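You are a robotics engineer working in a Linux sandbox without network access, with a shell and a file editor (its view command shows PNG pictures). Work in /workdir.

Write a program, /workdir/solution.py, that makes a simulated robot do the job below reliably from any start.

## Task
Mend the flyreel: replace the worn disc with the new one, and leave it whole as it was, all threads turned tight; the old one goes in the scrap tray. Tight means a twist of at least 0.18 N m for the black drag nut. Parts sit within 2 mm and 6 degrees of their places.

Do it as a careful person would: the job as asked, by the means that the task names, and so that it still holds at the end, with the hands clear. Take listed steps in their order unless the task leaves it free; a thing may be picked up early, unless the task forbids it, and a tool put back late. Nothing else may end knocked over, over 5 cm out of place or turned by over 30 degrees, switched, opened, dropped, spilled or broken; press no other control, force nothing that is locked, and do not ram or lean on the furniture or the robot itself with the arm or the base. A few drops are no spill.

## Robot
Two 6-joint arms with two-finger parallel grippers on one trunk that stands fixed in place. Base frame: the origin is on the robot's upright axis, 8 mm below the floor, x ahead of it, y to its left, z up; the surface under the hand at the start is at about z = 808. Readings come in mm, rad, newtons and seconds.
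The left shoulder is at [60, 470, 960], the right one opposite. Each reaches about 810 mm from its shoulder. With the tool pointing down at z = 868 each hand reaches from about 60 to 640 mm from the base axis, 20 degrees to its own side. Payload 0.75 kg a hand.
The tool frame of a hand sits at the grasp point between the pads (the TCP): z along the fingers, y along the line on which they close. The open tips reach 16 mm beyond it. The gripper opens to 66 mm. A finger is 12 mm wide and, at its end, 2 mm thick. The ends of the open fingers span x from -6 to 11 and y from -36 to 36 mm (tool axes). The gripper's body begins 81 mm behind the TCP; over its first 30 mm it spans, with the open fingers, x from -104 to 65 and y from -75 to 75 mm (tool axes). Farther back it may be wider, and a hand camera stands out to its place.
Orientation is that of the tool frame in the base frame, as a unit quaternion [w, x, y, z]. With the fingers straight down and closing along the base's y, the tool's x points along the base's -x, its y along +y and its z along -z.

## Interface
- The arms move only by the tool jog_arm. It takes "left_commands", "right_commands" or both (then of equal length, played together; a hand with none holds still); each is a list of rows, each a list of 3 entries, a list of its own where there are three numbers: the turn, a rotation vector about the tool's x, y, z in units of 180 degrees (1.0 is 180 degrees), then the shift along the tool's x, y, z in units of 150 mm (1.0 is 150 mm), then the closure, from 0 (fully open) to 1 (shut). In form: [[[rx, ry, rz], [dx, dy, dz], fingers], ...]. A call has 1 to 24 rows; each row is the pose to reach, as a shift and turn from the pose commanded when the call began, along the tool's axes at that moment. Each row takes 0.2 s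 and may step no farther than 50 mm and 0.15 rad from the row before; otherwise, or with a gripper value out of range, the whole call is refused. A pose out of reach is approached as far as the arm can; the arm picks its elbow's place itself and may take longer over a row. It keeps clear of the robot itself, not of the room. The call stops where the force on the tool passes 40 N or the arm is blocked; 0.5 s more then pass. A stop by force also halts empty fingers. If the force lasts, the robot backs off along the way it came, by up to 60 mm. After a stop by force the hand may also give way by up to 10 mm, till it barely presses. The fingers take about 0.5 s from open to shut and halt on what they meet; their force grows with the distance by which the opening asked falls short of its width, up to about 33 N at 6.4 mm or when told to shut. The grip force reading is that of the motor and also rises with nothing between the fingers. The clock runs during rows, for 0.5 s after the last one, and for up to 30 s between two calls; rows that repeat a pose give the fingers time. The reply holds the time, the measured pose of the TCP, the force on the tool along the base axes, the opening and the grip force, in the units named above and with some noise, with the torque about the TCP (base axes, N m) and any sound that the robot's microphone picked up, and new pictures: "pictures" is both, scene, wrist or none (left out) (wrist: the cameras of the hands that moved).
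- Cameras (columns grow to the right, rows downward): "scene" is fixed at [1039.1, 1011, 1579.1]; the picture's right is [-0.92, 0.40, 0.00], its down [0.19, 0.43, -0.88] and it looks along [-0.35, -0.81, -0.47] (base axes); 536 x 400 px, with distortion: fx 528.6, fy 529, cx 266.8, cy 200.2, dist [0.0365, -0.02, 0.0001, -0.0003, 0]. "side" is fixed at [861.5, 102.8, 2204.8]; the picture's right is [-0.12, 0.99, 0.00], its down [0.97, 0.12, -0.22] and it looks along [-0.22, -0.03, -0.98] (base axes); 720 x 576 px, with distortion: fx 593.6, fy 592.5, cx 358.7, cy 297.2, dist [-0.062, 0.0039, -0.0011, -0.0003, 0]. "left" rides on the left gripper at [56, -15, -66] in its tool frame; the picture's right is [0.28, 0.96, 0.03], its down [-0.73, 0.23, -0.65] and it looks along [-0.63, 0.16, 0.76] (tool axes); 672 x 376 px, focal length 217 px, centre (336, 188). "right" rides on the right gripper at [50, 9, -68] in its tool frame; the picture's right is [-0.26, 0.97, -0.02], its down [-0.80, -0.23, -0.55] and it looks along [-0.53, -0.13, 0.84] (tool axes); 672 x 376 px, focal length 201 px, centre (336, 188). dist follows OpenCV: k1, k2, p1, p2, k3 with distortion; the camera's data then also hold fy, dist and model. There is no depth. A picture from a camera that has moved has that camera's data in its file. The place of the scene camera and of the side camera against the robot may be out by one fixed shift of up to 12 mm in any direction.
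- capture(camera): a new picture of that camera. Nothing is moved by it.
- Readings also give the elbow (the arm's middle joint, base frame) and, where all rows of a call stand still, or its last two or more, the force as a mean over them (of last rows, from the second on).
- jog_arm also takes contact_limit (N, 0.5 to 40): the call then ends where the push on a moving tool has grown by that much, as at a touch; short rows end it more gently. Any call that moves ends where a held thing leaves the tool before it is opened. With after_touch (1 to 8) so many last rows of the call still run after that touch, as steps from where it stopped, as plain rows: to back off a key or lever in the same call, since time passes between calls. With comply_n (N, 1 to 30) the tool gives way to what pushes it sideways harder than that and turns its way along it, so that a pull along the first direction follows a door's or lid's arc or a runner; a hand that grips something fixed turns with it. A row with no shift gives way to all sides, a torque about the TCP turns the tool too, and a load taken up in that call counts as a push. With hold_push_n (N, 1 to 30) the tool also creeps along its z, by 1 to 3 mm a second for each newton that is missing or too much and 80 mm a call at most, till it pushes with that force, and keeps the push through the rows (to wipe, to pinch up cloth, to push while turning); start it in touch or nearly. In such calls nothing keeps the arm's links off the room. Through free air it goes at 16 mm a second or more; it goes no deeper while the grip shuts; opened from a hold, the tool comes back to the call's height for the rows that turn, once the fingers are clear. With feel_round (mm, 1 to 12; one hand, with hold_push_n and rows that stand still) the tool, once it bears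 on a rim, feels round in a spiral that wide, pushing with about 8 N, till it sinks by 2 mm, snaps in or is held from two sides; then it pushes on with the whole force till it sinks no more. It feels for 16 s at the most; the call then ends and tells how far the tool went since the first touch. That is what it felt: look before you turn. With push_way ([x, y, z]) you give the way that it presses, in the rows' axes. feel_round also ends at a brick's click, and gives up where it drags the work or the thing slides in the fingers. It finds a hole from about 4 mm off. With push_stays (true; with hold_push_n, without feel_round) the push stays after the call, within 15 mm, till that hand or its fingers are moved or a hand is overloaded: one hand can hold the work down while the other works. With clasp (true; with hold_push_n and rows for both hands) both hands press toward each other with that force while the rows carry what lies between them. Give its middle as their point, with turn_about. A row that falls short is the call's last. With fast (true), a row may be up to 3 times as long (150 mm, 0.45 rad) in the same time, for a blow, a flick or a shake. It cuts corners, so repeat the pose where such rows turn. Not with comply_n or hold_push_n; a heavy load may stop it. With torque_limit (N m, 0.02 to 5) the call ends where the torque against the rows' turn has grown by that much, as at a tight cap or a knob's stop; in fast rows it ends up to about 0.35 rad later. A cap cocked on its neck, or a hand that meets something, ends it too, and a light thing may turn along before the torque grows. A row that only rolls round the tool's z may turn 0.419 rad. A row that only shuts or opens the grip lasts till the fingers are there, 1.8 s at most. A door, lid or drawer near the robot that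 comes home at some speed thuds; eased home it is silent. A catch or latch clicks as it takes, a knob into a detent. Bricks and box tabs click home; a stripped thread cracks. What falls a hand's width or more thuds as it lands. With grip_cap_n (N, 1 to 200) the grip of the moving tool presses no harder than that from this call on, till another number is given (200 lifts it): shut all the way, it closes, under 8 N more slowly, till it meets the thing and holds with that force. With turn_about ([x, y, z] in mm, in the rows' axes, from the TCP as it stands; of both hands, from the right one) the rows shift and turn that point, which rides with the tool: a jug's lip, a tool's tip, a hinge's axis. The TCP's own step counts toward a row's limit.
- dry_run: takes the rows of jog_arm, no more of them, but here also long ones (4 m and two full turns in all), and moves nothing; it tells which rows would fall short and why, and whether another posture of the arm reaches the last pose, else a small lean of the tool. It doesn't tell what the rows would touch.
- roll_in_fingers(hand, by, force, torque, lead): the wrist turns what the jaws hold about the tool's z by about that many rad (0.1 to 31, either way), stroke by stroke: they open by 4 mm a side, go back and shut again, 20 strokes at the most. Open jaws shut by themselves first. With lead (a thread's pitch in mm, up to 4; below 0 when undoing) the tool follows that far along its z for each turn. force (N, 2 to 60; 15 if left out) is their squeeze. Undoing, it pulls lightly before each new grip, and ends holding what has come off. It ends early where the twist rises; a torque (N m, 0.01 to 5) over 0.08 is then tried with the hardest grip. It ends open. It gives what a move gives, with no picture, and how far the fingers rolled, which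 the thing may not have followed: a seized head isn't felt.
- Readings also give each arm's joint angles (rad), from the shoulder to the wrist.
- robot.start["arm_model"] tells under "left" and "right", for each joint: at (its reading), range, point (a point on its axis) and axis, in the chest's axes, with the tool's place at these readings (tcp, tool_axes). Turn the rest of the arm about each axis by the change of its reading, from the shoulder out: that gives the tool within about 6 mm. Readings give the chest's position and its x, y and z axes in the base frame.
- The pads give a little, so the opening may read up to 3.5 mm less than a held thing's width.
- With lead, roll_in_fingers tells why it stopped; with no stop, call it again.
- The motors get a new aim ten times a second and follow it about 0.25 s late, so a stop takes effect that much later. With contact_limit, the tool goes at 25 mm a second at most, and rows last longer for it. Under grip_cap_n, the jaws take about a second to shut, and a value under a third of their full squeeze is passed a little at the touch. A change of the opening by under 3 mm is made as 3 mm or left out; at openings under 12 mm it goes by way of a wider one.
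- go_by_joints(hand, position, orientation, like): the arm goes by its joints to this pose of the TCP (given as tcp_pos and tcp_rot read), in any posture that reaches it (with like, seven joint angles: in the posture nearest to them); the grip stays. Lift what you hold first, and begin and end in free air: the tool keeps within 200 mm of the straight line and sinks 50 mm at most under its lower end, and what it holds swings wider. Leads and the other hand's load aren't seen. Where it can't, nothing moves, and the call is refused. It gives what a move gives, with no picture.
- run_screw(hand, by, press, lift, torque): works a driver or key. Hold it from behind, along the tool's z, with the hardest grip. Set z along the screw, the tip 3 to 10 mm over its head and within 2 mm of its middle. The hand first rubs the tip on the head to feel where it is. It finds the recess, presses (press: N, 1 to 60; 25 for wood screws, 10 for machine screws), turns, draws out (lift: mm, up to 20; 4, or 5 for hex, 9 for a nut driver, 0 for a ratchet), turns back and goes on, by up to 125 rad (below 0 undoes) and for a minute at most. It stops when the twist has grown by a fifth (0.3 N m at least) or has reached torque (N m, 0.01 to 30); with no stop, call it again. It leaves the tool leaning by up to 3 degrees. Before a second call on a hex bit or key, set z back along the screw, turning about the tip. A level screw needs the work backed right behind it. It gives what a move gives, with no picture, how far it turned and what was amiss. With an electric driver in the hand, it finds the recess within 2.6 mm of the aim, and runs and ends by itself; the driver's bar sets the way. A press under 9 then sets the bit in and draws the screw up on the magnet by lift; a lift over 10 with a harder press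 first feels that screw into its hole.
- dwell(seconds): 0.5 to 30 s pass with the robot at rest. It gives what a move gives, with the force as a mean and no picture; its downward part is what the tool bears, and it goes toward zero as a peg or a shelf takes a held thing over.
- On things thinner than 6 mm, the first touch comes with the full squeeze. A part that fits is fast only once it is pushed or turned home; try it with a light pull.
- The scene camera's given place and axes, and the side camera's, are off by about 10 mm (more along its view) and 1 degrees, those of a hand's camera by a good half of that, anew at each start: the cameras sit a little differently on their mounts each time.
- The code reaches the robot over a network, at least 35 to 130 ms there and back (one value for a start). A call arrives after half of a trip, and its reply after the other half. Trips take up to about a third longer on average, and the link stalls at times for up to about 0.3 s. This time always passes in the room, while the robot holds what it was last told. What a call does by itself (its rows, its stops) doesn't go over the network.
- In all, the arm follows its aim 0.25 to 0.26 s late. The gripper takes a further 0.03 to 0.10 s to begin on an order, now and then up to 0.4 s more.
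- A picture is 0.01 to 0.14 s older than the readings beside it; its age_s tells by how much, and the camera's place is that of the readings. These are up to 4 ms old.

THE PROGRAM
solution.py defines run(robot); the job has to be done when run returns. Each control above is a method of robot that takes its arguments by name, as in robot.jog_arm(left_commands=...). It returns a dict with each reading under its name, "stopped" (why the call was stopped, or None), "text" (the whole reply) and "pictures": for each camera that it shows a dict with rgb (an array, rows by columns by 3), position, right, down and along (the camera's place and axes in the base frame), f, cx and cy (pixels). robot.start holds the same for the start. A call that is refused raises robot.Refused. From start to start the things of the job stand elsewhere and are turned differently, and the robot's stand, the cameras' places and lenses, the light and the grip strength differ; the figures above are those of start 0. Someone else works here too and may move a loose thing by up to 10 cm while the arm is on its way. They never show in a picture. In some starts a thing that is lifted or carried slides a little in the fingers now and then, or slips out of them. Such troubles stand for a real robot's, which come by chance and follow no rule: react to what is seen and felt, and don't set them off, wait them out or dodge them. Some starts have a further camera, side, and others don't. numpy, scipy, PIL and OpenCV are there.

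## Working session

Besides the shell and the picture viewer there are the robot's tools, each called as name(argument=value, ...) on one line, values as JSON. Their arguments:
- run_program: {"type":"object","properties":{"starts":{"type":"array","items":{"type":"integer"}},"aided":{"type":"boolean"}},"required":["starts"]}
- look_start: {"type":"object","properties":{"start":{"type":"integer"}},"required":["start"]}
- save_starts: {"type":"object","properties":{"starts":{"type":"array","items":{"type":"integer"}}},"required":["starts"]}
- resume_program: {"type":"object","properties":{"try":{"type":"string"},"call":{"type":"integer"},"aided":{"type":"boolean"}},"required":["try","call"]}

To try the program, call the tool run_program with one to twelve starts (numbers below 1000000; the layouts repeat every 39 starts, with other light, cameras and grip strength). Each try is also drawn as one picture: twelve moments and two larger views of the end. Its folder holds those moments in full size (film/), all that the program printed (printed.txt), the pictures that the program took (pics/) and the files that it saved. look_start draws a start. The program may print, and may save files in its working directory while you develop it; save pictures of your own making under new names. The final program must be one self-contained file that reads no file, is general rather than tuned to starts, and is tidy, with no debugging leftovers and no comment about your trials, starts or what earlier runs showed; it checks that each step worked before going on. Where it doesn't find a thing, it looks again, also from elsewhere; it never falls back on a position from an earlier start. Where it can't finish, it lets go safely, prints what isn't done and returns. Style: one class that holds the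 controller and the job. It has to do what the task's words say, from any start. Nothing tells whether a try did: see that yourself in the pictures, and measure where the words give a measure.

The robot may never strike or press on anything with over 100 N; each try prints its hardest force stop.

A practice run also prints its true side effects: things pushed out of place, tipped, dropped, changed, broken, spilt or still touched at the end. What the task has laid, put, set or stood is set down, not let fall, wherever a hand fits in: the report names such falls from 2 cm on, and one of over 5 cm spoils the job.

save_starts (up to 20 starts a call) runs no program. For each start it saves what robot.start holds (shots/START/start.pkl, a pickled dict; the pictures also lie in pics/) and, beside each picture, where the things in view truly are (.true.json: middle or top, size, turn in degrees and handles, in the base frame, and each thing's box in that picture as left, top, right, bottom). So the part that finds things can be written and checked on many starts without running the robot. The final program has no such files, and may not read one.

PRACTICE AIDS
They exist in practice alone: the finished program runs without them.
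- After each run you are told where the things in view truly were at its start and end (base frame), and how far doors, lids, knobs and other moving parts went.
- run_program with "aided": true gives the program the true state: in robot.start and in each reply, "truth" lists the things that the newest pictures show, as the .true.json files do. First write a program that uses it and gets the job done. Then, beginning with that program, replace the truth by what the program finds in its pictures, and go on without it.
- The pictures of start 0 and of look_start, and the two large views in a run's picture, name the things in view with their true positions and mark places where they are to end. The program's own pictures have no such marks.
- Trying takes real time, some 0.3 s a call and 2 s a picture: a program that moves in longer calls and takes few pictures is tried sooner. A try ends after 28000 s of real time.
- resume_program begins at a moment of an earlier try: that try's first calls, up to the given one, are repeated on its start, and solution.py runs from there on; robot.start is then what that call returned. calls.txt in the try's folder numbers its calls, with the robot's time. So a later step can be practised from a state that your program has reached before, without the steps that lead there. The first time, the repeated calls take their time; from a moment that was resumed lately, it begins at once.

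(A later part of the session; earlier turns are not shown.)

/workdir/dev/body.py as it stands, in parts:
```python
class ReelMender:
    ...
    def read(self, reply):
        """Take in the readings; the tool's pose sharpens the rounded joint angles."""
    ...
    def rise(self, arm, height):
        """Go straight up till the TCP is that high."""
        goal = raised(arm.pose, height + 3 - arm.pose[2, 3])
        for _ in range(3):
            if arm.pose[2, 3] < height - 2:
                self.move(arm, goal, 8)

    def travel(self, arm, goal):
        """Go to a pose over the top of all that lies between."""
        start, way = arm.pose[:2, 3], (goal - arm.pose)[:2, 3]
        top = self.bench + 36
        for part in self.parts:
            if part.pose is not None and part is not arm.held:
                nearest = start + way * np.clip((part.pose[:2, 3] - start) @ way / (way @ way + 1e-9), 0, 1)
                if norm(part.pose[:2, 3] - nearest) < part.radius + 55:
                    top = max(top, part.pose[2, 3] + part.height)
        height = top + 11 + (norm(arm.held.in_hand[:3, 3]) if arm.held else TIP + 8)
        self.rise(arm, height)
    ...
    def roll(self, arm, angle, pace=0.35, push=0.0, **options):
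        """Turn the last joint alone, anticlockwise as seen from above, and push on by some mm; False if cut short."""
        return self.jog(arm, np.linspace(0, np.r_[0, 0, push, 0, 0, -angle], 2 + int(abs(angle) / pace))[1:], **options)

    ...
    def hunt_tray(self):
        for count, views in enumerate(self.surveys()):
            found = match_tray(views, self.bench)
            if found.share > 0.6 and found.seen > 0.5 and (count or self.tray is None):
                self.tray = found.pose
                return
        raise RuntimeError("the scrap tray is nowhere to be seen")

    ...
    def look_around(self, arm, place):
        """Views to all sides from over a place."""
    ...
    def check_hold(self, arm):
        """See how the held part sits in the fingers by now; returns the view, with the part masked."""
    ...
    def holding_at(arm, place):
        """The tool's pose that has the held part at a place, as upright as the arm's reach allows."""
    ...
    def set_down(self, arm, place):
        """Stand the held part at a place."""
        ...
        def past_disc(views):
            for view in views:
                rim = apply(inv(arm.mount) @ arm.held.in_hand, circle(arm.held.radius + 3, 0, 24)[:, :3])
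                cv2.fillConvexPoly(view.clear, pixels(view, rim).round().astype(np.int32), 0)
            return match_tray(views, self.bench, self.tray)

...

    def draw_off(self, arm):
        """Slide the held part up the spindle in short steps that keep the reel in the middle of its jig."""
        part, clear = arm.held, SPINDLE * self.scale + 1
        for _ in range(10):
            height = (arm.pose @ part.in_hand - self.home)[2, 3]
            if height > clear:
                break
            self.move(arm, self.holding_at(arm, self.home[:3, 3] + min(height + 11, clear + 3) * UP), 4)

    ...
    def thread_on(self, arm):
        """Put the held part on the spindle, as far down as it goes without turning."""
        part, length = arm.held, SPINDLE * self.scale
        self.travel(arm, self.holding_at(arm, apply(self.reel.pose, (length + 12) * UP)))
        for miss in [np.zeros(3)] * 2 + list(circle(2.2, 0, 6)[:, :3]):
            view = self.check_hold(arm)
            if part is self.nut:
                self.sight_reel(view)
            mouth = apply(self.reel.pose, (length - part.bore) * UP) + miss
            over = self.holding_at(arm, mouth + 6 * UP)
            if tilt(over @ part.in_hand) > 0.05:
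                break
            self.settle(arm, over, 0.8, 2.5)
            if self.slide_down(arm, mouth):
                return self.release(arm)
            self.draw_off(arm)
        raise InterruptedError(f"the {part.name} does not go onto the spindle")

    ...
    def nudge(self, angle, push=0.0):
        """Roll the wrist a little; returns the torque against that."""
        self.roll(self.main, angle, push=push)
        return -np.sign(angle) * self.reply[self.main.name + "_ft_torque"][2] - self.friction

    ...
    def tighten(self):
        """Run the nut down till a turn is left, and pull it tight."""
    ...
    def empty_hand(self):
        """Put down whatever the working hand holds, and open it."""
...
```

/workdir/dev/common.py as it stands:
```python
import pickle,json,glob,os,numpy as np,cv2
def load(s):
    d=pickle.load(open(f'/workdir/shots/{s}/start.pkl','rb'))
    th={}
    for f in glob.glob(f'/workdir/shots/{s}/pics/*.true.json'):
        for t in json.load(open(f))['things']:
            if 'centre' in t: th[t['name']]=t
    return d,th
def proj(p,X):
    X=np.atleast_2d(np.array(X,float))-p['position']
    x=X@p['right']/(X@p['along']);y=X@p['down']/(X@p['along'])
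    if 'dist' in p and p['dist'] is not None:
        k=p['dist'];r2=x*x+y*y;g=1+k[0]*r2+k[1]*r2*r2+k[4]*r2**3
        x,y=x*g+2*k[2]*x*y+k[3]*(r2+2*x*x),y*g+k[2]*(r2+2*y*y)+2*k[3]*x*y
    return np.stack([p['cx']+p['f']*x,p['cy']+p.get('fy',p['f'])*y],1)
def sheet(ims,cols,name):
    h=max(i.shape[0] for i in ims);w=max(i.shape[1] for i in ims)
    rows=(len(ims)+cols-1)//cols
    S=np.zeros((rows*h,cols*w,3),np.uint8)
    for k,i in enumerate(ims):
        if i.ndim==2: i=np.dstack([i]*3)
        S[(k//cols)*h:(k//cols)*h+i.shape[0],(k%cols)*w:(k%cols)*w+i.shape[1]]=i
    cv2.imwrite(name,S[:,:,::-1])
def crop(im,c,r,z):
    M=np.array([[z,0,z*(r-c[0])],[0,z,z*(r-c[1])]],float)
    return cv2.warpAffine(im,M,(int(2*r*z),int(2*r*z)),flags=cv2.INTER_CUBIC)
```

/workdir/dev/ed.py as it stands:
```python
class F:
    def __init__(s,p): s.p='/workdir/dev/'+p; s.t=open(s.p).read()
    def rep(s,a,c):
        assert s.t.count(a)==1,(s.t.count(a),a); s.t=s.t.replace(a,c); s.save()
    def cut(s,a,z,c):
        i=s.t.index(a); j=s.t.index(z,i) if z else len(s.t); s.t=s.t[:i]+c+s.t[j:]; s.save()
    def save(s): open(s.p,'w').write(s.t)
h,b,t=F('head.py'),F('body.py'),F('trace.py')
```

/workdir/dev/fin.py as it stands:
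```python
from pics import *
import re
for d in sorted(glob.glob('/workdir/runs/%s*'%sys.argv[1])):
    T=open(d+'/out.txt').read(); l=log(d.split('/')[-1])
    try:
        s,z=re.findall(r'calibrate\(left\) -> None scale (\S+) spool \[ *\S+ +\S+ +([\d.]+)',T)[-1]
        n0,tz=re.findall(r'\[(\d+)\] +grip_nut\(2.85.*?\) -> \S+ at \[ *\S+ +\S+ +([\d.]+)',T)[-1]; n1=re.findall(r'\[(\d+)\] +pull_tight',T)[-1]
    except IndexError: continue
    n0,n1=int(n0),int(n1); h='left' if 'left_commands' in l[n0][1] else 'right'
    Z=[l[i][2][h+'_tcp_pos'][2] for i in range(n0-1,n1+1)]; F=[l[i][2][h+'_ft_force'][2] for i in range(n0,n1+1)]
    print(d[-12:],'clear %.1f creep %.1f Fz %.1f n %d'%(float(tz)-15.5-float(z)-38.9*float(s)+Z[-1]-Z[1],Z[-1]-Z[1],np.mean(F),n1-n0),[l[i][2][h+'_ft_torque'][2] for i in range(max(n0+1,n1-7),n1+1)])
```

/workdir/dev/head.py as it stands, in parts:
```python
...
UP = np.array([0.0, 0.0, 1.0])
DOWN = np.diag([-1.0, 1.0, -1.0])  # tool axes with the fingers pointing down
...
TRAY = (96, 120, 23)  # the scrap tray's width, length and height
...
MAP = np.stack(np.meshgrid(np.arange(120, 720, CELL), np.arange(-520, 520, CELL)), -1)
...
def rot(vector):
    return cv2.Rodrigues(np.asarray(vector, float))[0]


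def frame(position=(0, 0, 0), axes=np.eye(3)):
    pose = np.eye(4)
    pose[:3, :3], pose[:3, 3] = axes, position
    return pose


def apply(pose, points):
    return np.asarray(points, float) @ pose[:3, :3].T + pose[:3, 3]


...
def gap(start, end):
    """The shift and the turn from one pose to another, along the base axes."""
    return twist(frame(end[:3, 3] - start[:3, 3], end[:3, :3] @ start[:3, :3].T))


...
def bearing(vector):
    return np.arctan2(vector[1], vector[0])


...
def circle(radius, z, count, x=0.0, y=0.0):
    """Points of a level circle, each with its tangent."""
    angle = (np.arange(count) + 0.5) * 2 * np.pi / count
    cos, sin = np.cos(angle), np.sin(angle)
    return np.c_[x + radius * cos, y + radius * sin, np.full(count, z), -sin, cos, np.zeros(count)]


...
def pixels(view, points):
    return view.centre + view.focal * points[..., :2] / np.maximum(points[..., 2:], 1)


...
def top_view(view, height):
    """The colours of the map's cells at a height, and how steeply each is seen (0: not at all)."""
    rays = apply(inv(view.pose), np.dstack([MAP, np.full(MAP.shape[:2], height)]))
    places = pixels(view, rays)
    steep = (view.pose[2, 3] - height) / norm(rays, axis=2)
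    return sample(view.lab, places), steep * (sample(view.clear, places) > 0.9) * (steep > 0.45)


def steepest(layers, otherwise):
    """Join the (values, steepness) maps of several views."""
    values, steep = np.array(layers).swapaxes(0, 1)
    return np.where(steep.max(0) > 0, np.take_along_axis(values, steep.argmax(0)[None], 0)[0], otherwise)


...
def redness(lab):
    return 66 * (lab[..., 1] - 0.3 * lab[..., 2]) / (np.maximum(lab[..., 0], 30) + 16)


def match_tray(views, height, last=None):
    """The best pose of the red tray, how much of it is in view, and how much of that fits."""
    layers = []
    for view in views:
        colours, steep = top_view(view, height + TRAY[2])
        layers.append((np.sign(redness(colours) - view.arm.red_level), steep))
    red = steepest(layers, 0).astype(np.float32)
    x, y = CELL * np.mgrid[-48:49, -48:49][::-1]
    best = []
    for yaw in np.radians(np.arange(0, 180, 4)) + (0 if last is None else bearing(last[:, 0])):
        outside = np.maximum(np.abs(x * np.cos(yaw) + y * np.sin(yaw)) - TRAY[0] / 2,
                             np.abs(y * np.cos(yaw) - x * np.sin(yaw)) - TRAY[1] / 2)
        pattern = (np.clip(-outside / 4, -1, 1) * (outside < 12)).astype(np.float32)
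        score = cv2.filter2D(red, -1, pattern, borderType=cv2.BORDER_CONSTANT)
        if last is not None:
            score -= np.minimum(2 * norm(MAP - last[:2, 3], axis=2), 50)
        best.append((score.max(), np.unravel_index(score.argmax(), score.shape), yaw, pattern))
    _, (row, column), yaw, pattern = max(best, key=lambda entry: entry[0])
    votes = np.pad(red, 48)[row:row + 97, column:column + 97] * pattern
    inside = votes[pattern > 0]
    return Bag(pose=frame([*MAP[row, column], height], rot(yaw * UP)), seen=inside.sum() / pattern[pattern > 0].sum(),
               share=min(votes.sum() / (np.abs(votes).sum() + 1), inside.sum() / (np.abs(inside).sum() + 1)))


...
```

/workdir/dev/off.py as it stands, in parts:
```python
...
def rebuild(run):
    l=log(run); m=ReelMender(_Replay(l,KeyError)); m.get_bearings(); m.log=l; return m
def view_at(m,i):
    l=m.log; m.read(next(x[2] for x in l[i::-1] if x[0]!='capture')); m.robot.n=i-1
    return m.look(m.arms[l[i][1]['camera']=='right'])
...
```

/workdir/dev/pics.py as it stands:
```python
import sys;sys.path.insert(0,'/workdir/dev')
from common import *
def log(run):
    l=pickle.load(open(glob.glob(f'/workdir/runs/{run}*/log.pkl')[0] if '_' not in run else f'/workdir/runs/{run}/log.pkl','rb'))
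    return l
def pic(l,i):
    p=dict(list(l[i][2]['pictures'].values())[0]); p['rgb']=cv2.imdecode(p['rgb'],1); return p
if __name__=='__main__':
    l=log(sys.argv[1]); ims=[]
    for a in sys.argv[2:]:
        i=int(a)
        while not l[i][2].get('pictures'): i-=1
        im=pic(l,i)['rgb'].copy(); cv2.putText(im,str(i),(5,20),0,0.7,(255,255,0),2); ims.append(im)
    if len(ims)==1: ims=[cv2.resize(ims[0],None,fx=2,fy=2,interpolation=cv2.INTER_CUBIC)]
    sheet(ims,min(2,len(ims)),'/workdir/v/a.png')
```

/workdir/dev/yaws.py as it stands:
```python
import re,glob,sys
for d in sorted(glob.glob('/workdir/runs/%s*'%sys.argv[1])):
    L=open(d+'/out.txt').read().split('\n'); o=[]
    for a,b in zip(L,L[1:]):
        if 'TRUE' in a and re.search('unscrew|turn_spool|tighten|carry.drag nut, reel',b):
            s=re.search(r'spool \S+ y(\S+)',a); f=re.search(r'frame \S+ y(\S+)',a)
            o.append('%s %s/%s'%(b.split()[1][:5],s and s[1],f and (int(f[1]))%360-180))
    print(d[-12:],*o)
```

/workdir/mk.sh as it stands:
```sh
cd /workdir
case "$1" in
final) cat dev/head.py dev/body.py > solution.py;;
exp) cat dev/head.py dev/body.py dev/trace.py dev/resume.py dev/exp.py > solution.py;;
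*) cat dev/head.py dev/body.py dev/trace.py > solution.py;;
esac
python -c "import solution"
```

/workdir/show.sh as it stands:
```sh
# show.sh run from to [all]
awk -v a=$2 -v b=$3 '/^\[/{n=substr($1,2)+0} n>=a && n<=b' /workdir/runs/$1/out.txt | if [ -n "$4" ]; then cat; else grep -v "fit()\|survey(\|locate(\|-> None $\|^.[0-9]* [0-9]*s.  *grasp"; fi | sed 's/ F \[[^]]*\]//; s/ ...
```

```bash
cd /workdir/dev; cat > tr1.py <<'E'
from off import *
m=rebuild('034_start36'); print(m.arms[0].red_level)
ims=[]
for n in (212,215,217):
    while m.log[n][0]!='capture': n+=1
    v=view_at(m,n); r=redness(v.lab)
    ims+= [v.rgb, np.dstack([(r>v.arm.red_level)*255,np.clip(r*6,0,255),v.clear*80]).astype(np.uint8)]
cv2.imwrite('/workdir/v/a.png',np.vstack([np.hstack(ims[i:i+2]) for i in (0,2)])[...,::-1])
E
python tr1.py
```

```text
9.930658
```

View /workdir/v/a.png

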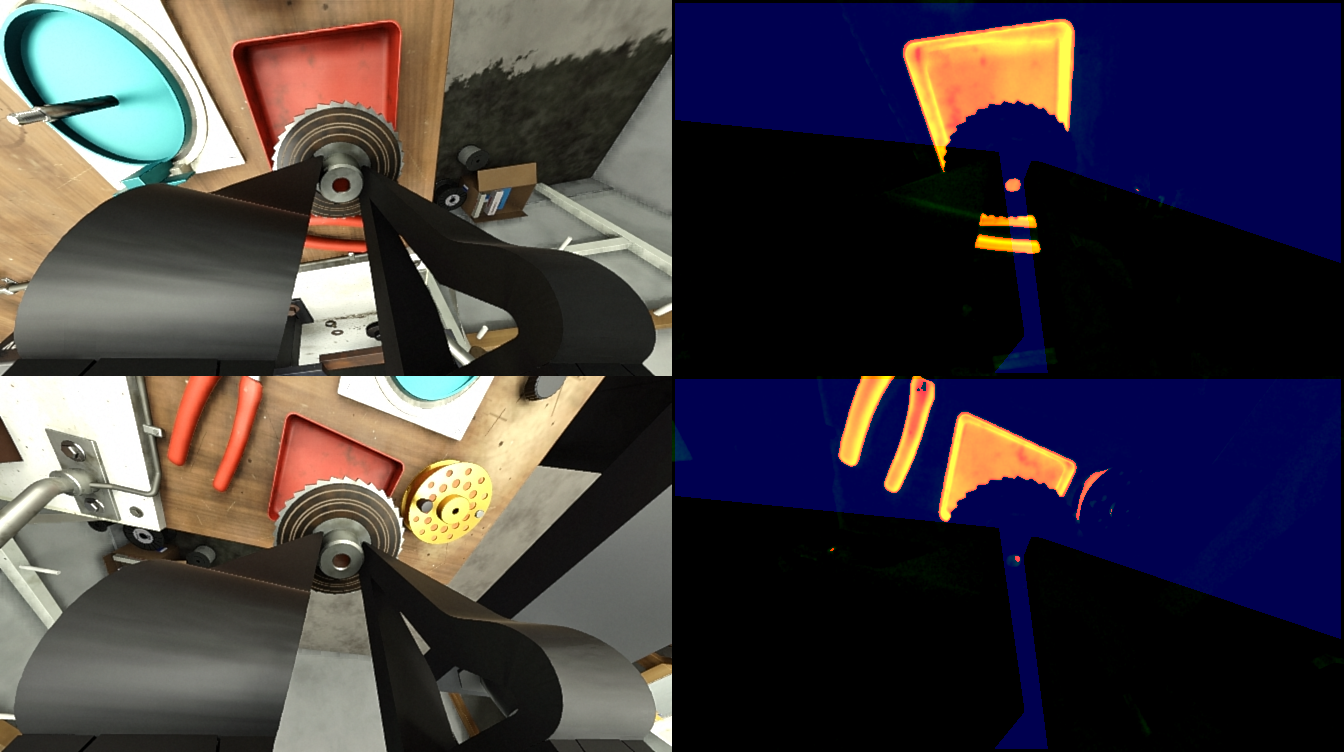

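```bash
cd /workdir/dev; cat > tr2.py <<'E'
from off import *
m=rebuild('034_start36'); print(m.tray[:3,3],np.degrees(bearing(m.tray[:,0])),m.bench)
ims=[]
def show(views,found):
    layers=[]
    for view in views:
        c,s=top_view(view,m.bench+TRAY[2]); layers.append((np.sign(redness(c)-view.arm.red_level),s))
    red=steepest(layers,0)
    im=np.dstack([(red>0)*255,(red<0)*90,(red<0)*90]).astype(np.uint8); im=cv2.resize(im,None,fx=4,fy=4,interpolation=0)
    for pose,col in ((found.pose,(255,255,0)),(frame([523,255,0],rot(np.radians(-2)*UP)),(0,255,255))):
        p=apply(pose,np.array([[1,1,0],[1,-1,0],[-1,-1,0],[-1,1,0]])*np.array(TRAY)/2)[:,:2]
        cv2.polylines(im,[((p-MAP[0,0])*2+2).astype(np.int32)],True,col)
    c=((np.array([523,255])-MAP[0,0])*2).astype(int)
    return im[c[1]-220:c[1]+220,c[0]-220:c[0]+220]
V=m.arms[0].views+m.arms[1].views; ims.append(show(V,match_tray(V,m.bench)))
v=view_at(m,212)
rim = apply(inv(v.arm.mount) @ frame([1,0,20.4],DOWN), circle(37, 0, 24)[:, :3]); cv2.fillConvexPoly(v.clear, pixels(v, rim).round().astype(np.int32), 0)
f=match_tray([v],m.bench,m.tray); print(f.share); ims.append(show([v],f))
cv2.imwrite('/workdir/v/a.png',np.hstack(ims)[...,::-1])
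E
python tr2.py; grep -h "tray share" ../runs/03[034]*/out.txt | awk '{print $3,$5}' | sort | uniq -c | sort -k2 | awk '$3<0.45' | tr '\n' ';'
```

```text
[524.   260.   804.51] 84.0 804.507677253871
0.63830507
      2 0.60 0.25;      1 0.60 0.26;      1 0.61 0.25;      4 0.61 0.26;      3 0.61 0.27;      2 0.62 0.26;      2 0.62 0.27;      2 0.62 0.28;      1 0.64 0.28;      1 0.90 0.10;      1 0.93 0.29;      1 0.93 0.33;      1 0.94 0.10;      1 0.94 0.26;      1 0.94 0.39;      1 0.95 0.30;      1 0.95 0.34;      1 0.96 0.26;      2 0.96 0.30;      1 0.96 0.37;      2 0.96 0.41;      1 0.97 0.29;      1 0.97 0.37;      1 0.97 0.44;      1 0.98 0.20;      1 0.98 0.26;      2 0.98 0.28;      1 0.98 0.29;      1 0.98 0.33;      1 0.98 0.37;      1 0.98 0.38;      1 0.98 0.40;
```

View /workdir/v/a.png

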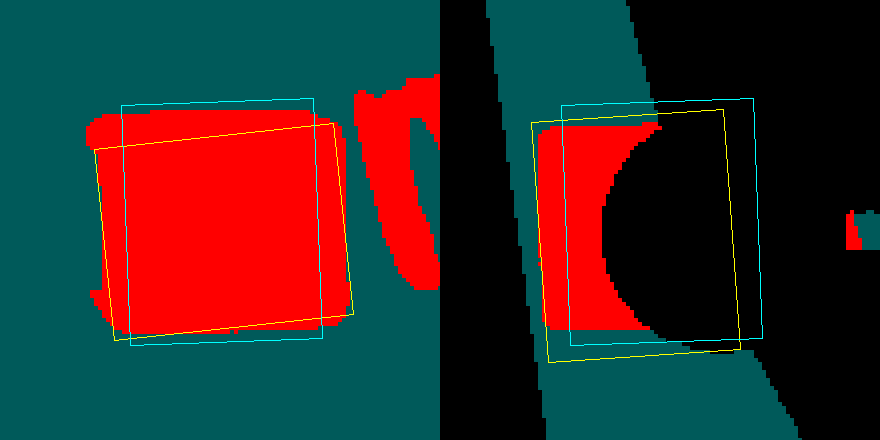

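```bash
cd /workdir; python - <<'E'
import json,glob
S=set()
for f in glob.glob('shots/*/pics/*side*.true.json')+glob.glob('shots/*/pics/*scene*.true.json'):
    d=json.load(open(f))
    for t in (d if isinstance(d,list) else d.get('things',[])):
        if t['name']=='scrap tray' and 'size' in t: S.add(tuple(t['size']))
print(sorted(S))
E
cd dev; python - <<'E'
from ed import *
h.rep("""        score = cv2.filter2D(red, -1, pattern, borderType=cv2.BORDER_CONSTANT)
""","""        score = sum(cv2.filter2D(cells, -1, kernel, borderType=cv2.BORDER_CONSTANT)
                    for cells, kernel in ((red, pattern.clip(0, 1)), (2 * red.clip(0, 1), pattern.clip(-1, 0))))
""")
b.cut("        for _ in range(3):\n            self.travel(arm, self.holding_at(arm, self.tray","    def draw_off",'''        for _ in range(3):
            self.travel(arm, self.holding_at(arm, self.tray[:3, 3] + 75 * UP))
            found = past_disc([self.check_hold(arm)])
            if found.share < 0.7 or found.seen < 0.08 or norm(gap(self.tray, found.pose)[:2]) > 9:
                found = past_disc(self.look_around(arm, self.tray[:3, 3]))
                if found.share < 0.6 or found.seen < 0.3:
                    break
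            moved, self.tray = norm(gap(self.tray, found.pose)[:2]), found.pose
            if moved <= 9:
                return self.set_down(arm, self.tray[:3, 3] + 4 * UP)
        self.empty_hand()
        self.hunt_tray()

''')
b.rep("        self.roll(self.main, angle, push=push)","        self.roll(self.main, angle, 0.14 if push else 0.35, push)")
E
python tr2.py; sh ../show.sh 034_start29 160 375 2>/dev/null | cut -c1-170 | head -120
```

```text
[(87.0, 115.0), (87.0, 116.0), (87.0, 118.0), (88.0, 111.0), (88.0, 112.0), (88.0, 113.0), (88.0, 114.0), (88.0, 115.0), (88.0, 118.0), (89.0, 110.0), (89.0, 112.0), (89.0, 113.0), (90.0, 111.0), (90.0, 112.0), (90.0, 113.0), (90.0, 119.0), (91.0, 111.0), (91.0, 115.0), (91.0, 116.0), (91.0, 118.0), (92.0, 111.0), (92.0, 116.0), (92.0, 117.0), (92.0, 118.0), (92.0, 119.0), (92.0, 124.0, 24.0), (93.0, 112.0), (93.0, 116.0), (93.0, 117.0), (93.0, 117.0, 22.0), (93.0, 118.0, 24.0), (93.0, 119.0, 24.0), (93.0, 120.0, 23.0), (93.0, 121.0, 24.0), (93.0, 122.0, 24.0), (94.0, 112.0), (94.0, 117.0), (94.0, 118.0, 23.0), (94.0, 118.0, 24.0), (94.0, 119.0, 23.0), (94.0, 120.0, 23.0), (94.0, 124.0, 23.0), (95.0, 116.0, 24.0), (95.0, 118.0, 22.0), (95.0, 118.0, 23.0), (95.0, 118.0, 24.0), (96.0, 116.0, 23.0), (96.0, 119.0, 23.0), (96.0, 119.0, 24.0), (96.0, 124.0, 23.0), (96.0, 125.0, 23.0), (96.0, 125.0, 24.0), (97.0, 117.0, 23.0), (97.0, 120.0, 23.0), (97.0, 122.0, 23.0), (97.0, 123.0, 23.0), (97.0, 125.0, 23.0), (98.0, 117.0, 23.0), (98.0, 122.0, 22.0), (98.0, 122.0, 23.0), (98.0, 124.0, 23.0), (99.0, 118.0, 23.0), (99.0, 122.0, 22.0), (99.0, 122.0, 23.0), (99.0, 123.0, 23.0), (100.0, 118.0, 24.0), (100.0, 123.0, 23.0)]
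[524.   260.   804.51] 84.0 804.507677253871
0.9411127
[169] grasp(left, spool, 0.00) -> None w 30.7 in hand [-0.2 -0.5 46.4]
[173] ## jog_arm stopped in row 1 (left hand): the held thing left the tool; the commanded pose is now the measured one []
[173] draw_off(left) !!! ('the spool slipped out of the fingers')
 TRUE new 456,-101,818 y75 t0; spool 410,78,849 y9 t0; nut 302,77,819 y100 t0; frame 418,79,845 y-174 t0; tray 435,230,821 y-84 t0
Trouble: the spool slipped out of the fingers
[174 230s] empty_hand()
 TRUE new 456,-101,818 y75 t0; spool 410,78,849 y9 t0; nut 302,77,819 y100 t0; frame 418,79,845 y-174 t0; tray 435,230,821 y-84 t0
[180 234s] carry(spool, bench)
[187] free_spot(spool, ..) -> [316. 188. 810.7] 
[196] grasp(left, spool, 0.00) -> None w 30.6 in hand [-0.4 -0.6 46.8]
[202] draw_off(left) -> None at [413.4 72.8 927.8] w 30.6
[202 259s] set_down(left, [316. 188. 810.7])
[206] check_hold(left) -> . [-0.8 -0.2 47.6] [-0.5 0.1]
[208] lower(left, [315.3 188.9 858.4], 5) -> -0.30 at [315.4 188.8 858.1] w 30.6
 TRUE new 456,-101,818 y75 t0; spool 312,192,834 y9 t0; nut 302,77,819 y100 t0; worn 411,77,828 y-174 t0; tray 435,230,821 y-84 t0; frame 418,78,845 y-174 t0
[215 273s] carry(worn disc, tray)
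[227] grasp(left, worn disc, 0.00) -> None w 20.5 in hand [-0.8 -0.1 21.2]
[234] draw_off(left) -> None at [412.5 72.7 902.5] w 20.5
[234 290s] lay_in_tray(left)
[238] check_hold(left) -> . [-1.2 -0.1 21.5] [ 0.8 -0.2]
 tray share 0.98 seen 0.26 [438. 226. 810.7] tilt 0.0
[238 294s] set_down(left, [438. 226. 814.7])
[241] check_hold(left) -> . [-1.3 -0.1 21.3] [ 1.1 -0.3]
[243] lower(left, [437.4 226.6 836. ], 5) -> 0.75 at [437.1 225.6 836.8] w 20.4
 TRUE new 456,-101,818 y75 t0; spool 312,192,834 y9 t0; nut 302,77,819 y100 t0; worn 433,230,822 y-157 t0; tray 436,230,821 y-84 t0; frame 418,79,845 y-174 t0; black 818,
[250 306s] carry(new disc, reel)
[258] free_spot(new disc, ..) -> [302. -4. 810.7] 
[271] grasp(right, new disc, 0.00) -> None w 20.4 in hand [ 1.3 -0.1 22.8]
[271 330s] set_down(right, [302. -4. 810.7])
[275] check_hold(right) -> . [ 1.8 0.5 24.5] [-0.3 -0.1]
[277] lower(right, [303.2 -2.8 835.2], 5) -> -0.83 at [303.5 -4.3 834.4] w 20.5
 TRUE new 301,-2,818 y94 t0; spool 312,192,834 y9 t0; nut 302,77,819 y100 t0; worn 433,230,822 y-157 t0; frame 418,79,845 y-174 t0; tray 436,230,821 y-84 t0
[280 339s] carry(new disc, reel)
[284] sight_reel(.) -> None [-1.2 0.3 -3.4] tcp 921.2 tilt 0.3
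[296] grasp(left, new disc, 0.00) -> None w 20.4 in hand [-0.7 -0.3 21.1]
[296 359s] thread_on(left)
[297] ## jog_arm stopped in row 9 (left hand): the held thing left the tool; the commanded pose is now the measured one []
[297] thread_on(left) !!! ('the new disc slipped out of the fingers')
 TRUE new 303,-2,818 y93 t0; spool 312,192,834 y9 t0; nut 302,77,819 y100 t0; worn 433,230,822 y-157 t0; frame 418,79,845 y-174 t0; tray 436,230,821 y-84 t0
Trouble: the new disc slipped out of the fingers
[298 362s] empty_hand()
 TRUE new 303,-2,818 y93 t0; spool 312,192,834 y9 t0; nut 302,77,819 y100 t0; worn 433,230,822 y-157 t0; frame 418,79,845 y-174 t0; tray 436,230,821 y-84 t0
[303 366s] carry(new disc, reel)
[306] sight_reel(.) -> None [-1.3 0.2 -3.5] tcp 920.7 tilt 0.7
[319] grasp(left, new disc, 0.00) -> None w 20.4 in hand [ 1.7 -0.2 22. ]
[319 380s] thread_on(left)
[322] check_hold(left) -> . [ 1.3 0.1 22.6] [-0.2 0.1]
[324] lower(left, [411.6 71.7 885.8]) -> -0.89 at [412.5 72.4 884.9] w 20.4
[325] lower(left, [413.5 72. 866.5]) -> -0.09 at [413.3 71.6 866.4] w 20.4
[326] lower(left, [413.5 72. 843.5]) -> 0.85 at [413.7 71.7 844.3] w 20.4
 TRUE new 410,78,828 y107 t0; spool 312,192,834 y9 t0; nut 302,77,819 y100 t0; worn 433,230,822 y-157 t0; frame 417,78,845 y-174 t0; tray 436,230,821 y-84 t0
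[334 397s] carry(spool, reel)
[337] sight_reel(.) -> None [-1.3 0.1 0.7] tcp 920.5 tilt 0.3
[348] grasp(left, spool, 0.00) -> None w 30.6 in hand [-0.1 0.1 47.9]
[348 408s] thread_on(left)
[349] ## jog_arm stopped in row 6 (left hand): the held thing left the tool; the commanded pose is now the measured one []
[349] thread_on(left) !!! ('the spool slipped out of the fingers')
 TRUE new 410,78,828 y107 t0; spool 315,175,834 y9 t0; nut 302,77,819 y100 t0; worn 433,230,822 y-157 t0; tray 436,230,821 y-84 t0; frame 417,78,845 y-174 t0
Trouble: the spool slipped out of the fingers
[350 410s] empty_hand()
 TRUE new 410,78,828 y107 t0; spool 315,175,834 y9 t0; nut 302,77,819 y100 t0; worn 433,230,822 y-157 t0; tray 436,230,821 y-84 t0; frame 417,78,845 y-174 t0
[355 413s] look_around(left, [316.9 186.5 810.7])
[362] scan(.., spool, 810.74, 810.74) -> [319. 171.2 811.4] 
[362 421s] carry(spool, reel)
[364] sight_reel(.) -> None [-1.2 -0. 0.4] tcp 917.7 tilt 0.5
[374] grasp(left, spool, 0.00) -> None w 30.6 in hand [-0.3 -0. 46.1]
[374 432s] thread_on(left)
```

```bash
cd /workdir/dev; python yaws.py 034 2>&1 | tail -13 || true; python fin.py 034 | cut -c1-200; grep -n "nudge\|pull_tight\|grip_nut" ../runs/034_start0/out.txt | tail -22 | cut -c1-150
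```

```text
s/034_start0 unscr 0/0 turn_ -2/-1 carry 1/2 tight -3/-3
s/034_start1 unscr 5/4 turn_ 6/4 carry 6/4 carry 8/6 tight 6/4
/034_start17 unscr -5/-5 turn_ -5/-4 carry -5/-4 tight -7/-5
/034_start28 unscr -5/-6 turn_ -5/-4 carry -4/-3 tight -9/-8
/034_start29 unscr 6/6 turn_ 6/5 carry 6/6 tight 5/5
s/034_start3 unscr -2/-2 turn_ -2/-1 carry -2/-1 tight -3/-2
/034_start31 unscr 6/6 turn_ 3/3 carry 3/4 tight 0/1
/034_start32 unscr 4/4 turn_ 4/4 carry 4/5 tight 0/2
/034_start34 unscr 5/5 turn_ 5/7 carry 5/7 tight 0/3
/034_start35 unscr 7/6 turn_ 6/7 carry 6/6 tight 5/5
/034_start36 unscr 4/3
/034_start37 unscr 6/6 turn_ 5/4 carry 6/5 tight 4/2
s/034_start0 clear 4.7 creep -1.0 Fz 7.4 n 18 [0.02, 0.05, 0.03, 0.05, 0.03, 0.16, 0.26, 0.28]
s/034_start1 clear 4.9 creep -0.6 Fz 8.8 n 9 [0.03, 0.02, 0.03, 0.08, 0.14, 0.23, 0.27, 0.3]
/034_start17 clear 6.3 creep -0.1 Fz 12.6 n 5 [0.12, 0.19, 0.25, 0.26, 0.33]
/034_start28 clear 3.9 creep -1.5 Fz 12.7 n 7 [0.19, 0.21, 0.24, 0.23, 0.23, 0.31, 0.32]
/034_start29 clear 7.3 creep 0.0 Fz 13.7 n 3 [0.11, 0.26, 0.26]
s/034_start3 clear 8.0 creep -0.2 Fz 15.4 n 5 [0.1, 0.11, 0.21, 0.27, 0.27]
/034_start31 clear 2.6 creep -0.9 Fz 7.1 n 20 [0.02, 0.01, 0.09, 0.08, 0.24, 0.24, 0.24, 0.3]
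/034_start32 clear 4.7 creep -0.5 Fz 12.5 n 5 [0.17, 0.24, 0.15, 0.24, 0.33]
/034_start34 clear 3.0 creep -1.0 Fz 11.2 n 7 [0.1, 0.19, 0.23, 0.25, 0.21, 0.24, 0.34]
/034_start35 clear 7.2 creep -0.2 Fz 11.1 n 4 [0.18, 0.21, 0.27, 0.32]
/034_start37 clear 5.6 creep -1.1 Fz 8.3 n 16 [0.03, 0.01, 0.04, 0.01, 0.07, 0.11, 0.27, 0.3]
292:[487]  nudge(0.15) -> -0.01 
293:[488]  nudge(-0.15) -> -0.00 
297:[501]  grip_nut(2.85) -> 48.23 at [430.2  37.4 883.2] w 25.6 F [-5.4, 5.7, 6.3] lean [-0.  -0.3]
298:[502]   nudge(-0.10, 0) -> 0.04 
299:[503]   nudge(-0.15, 0) -> 0.02 
300:[504]   nudge(-0.23, 0) -> 0.03 
301:[505]   nudge(-0.27, 0) -> 0.03 
302:[506]   nudge(-0.27, 0) -> -0.00 
303:[507]   nudge(-0.30, 0) -> 0.01 
304:[508]   nudge(-0.29, 0) -> 0.01 
305:[509]   nudge(-0.29, 0) -> 0.06 
306:[510]   nudge(-0.23, 0) -> 0.01 
307:[511]   nudge(-0.29, 0) -> 0.02 
308:[512]   nudge(-0.28, 0) -> 0.02 
309:[513]   nudge(-0.28, 0) -> 0.05 
310:[514]   nudge(-0.24, 0) -> 0.03 
311:[515]   nudge(-0.27, 0) -> 0.05 
312:[516]   nudge(-0.24, 0) -> 0.03 
313:[517]   nudge(-0.27, 0) -> 0.16 
314:[518]   nudge(-0.11, 3.00) -> 0.26 
315:[519]   nudge(-0.06, 1.50) -> 0.28 
316:[519]  pull_tight() -> 0.27 
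```

```bash
cd /workdir/dev; cat > tq.py <<'E'
from pics import log,glob
import numpy as np,re
from scipy.spatial.transform import Rotation
np.set_printoptions(suppress=True,precision=3,linewidth=200)
for d in sorted(glob.glob('/workdir/runs/03[34]_start*')):
    run=d.split('/')[-1]; l=log(run); txt=open(d+'/out.txt').read()
    if 'tighten(' not in txt: continue
    txt=txt[txt.index('tighten('):]
    N=[(int(a),float(b),float(c)) for a,b,c in re.findall(r'\[(\d+)\] +nudge\((-?[\d.]+)[^)]*\) -> (-?[\d.]+)',txt)]
    out=[]
    for n,a,v in N:
        arm='left' if 'left_commands' in l[n][1] else 'right'; r=l[n][2]
        z=Rotation.from_quat(np.roll(r[arm+'_tcp_rot'],-1)).as_matrix()[:,2]; T=np.array(r[arm+'_ft_torque'])
        out.append((a,T[2],-z@T,np.hypot(*T[:2])))
    o=np.array(out)
    print(run,'free+',o[0:6:2,1:3].mean(0),'free-',o[1:6:2,1:3].mean(0),'last',o[-2:,1:].mean(0))
E
python tq.py
```

```text
033_start11 free+ [-0.033 -0.03 ] free- [0.013 0.012] last [0.275 0.271 0.301]
033_start14 free+ [-0.003 -0.003] free- [0.013 0.016] last [0.16  0.158 0.226]
033_start20 free+ [0.007 0.008] free- [-0.003 -0.003] last [0.27  0.276 0.264]
033_start21 free+ [-0.017 -0.013] free- [0.013 0.01 ] last [0.28  0.286 0.314]
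033_start22 free+ [-0.027 -0.028] free- [0.023 0.015] last [0.28  0.283 0.222]
033_start23 free+ [0.01  0.015] free- [0.027 0.018] last [0.285 0.279 0.169]
033_start24 free+ [-0.013 -0.009] free- [0.007 0.015] last [0.275 0.275 0.18 ]
033_start25 free+ [-0.01  -0.007] free- [-0.007 -0.007] last [0.28  0.275 0.152]
033_start26 free+ [0.003 0.003] free- [0.013 0.013] last [0.27  0.271 0.152]
033_start27 free+ [-0.007 -0.003] free- [0.013 0.011] last [0.285 0.287 0.224]
033_start33 free+ [ 0.    -0.005] free- [-0.003 -0.   ] last [0.29  0.296 0.318]
033_start38 free+ [-0.01 -0.01] free- [0.02  0.018] last [0.27  0.259 0.283]
034_start0 free+ [-0.03 -0.03] free- [-0.023 -0.024] last [0.27  0.268 0.29 ]
034_start1 free+ [-0.03  -0.027] free- [-0.013 -0.014] last [0.285 0.29  0.36 ]
034_start17 free+ [-0.023 -0.022] free- [0.01 0.01] last [0.295 0.304 0.533]
034_start28 free+ [-0.023 -0.022] free- [0.037 0.035] last [0.315 0.32  0.266]
034_start29 free+ [-0.04  -0.037] free- [0.03  0.028] last [0.26  0.257 0.209]
034_start3 free+ [0.003 0.006] free- [0.007 0.006] last [0.27  0.271 0.246]
034_start31 free+ [-0.003 -0.003] free- [0.01  0.012] last [0.27  0.267 0.21 ]
034_start32 free+ [-0.01  -0.007] free- [0.003 0.001] last [0.285 0.29  0.28 ]
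034_start34 free+ [-0.02  -0.013] free- [-0.007 -0.001] last [0.29  0.269 0.433]
034_start35 free+ [-0.023 -0.022] free- [0.017 0.014] last [0.295 0.289 0.182]
034_start37 free+ [-0.013 -0.014] free- [0.03  0.027] last [0.285 0.294 0.34 ]
```

```bash
cd /workdir/dev; python - <<'E'
from ed import *
b.rep("""            mouth = apply(self.reel.pose, (length - part.bore) * UP) + miss
""","""            mouth = np.r_[apply(self.reel.pose, length * UP)[:2], self.home[2, 3] + length - part.bore] + miss
""")
b.rep("self.holding_at(arm, apply(self.reel.pose, (length + 12) * UP)))","self.holding_at(arm, self.home[:3, 3] + (length + 12) * UP))")
E
cd ..; sh mk.sh; grep -h "sight_reel" runs/034*/out.txt | awk '{print $NF}' | sort -n | uniq -c | tr '\n' ';'; df -h /workdir | tail -1
```

```text
      2 0.0;     33 0.1;     44 0.2;     62 0.3;     46 0.4;     45 0.5;     24 0.6;     21 0.7;      4 0.8;      1 0.9;      1 1.0;      1 1.2;      1 1.6;/dev/vda        252G  8.0G   74G  10% /
```

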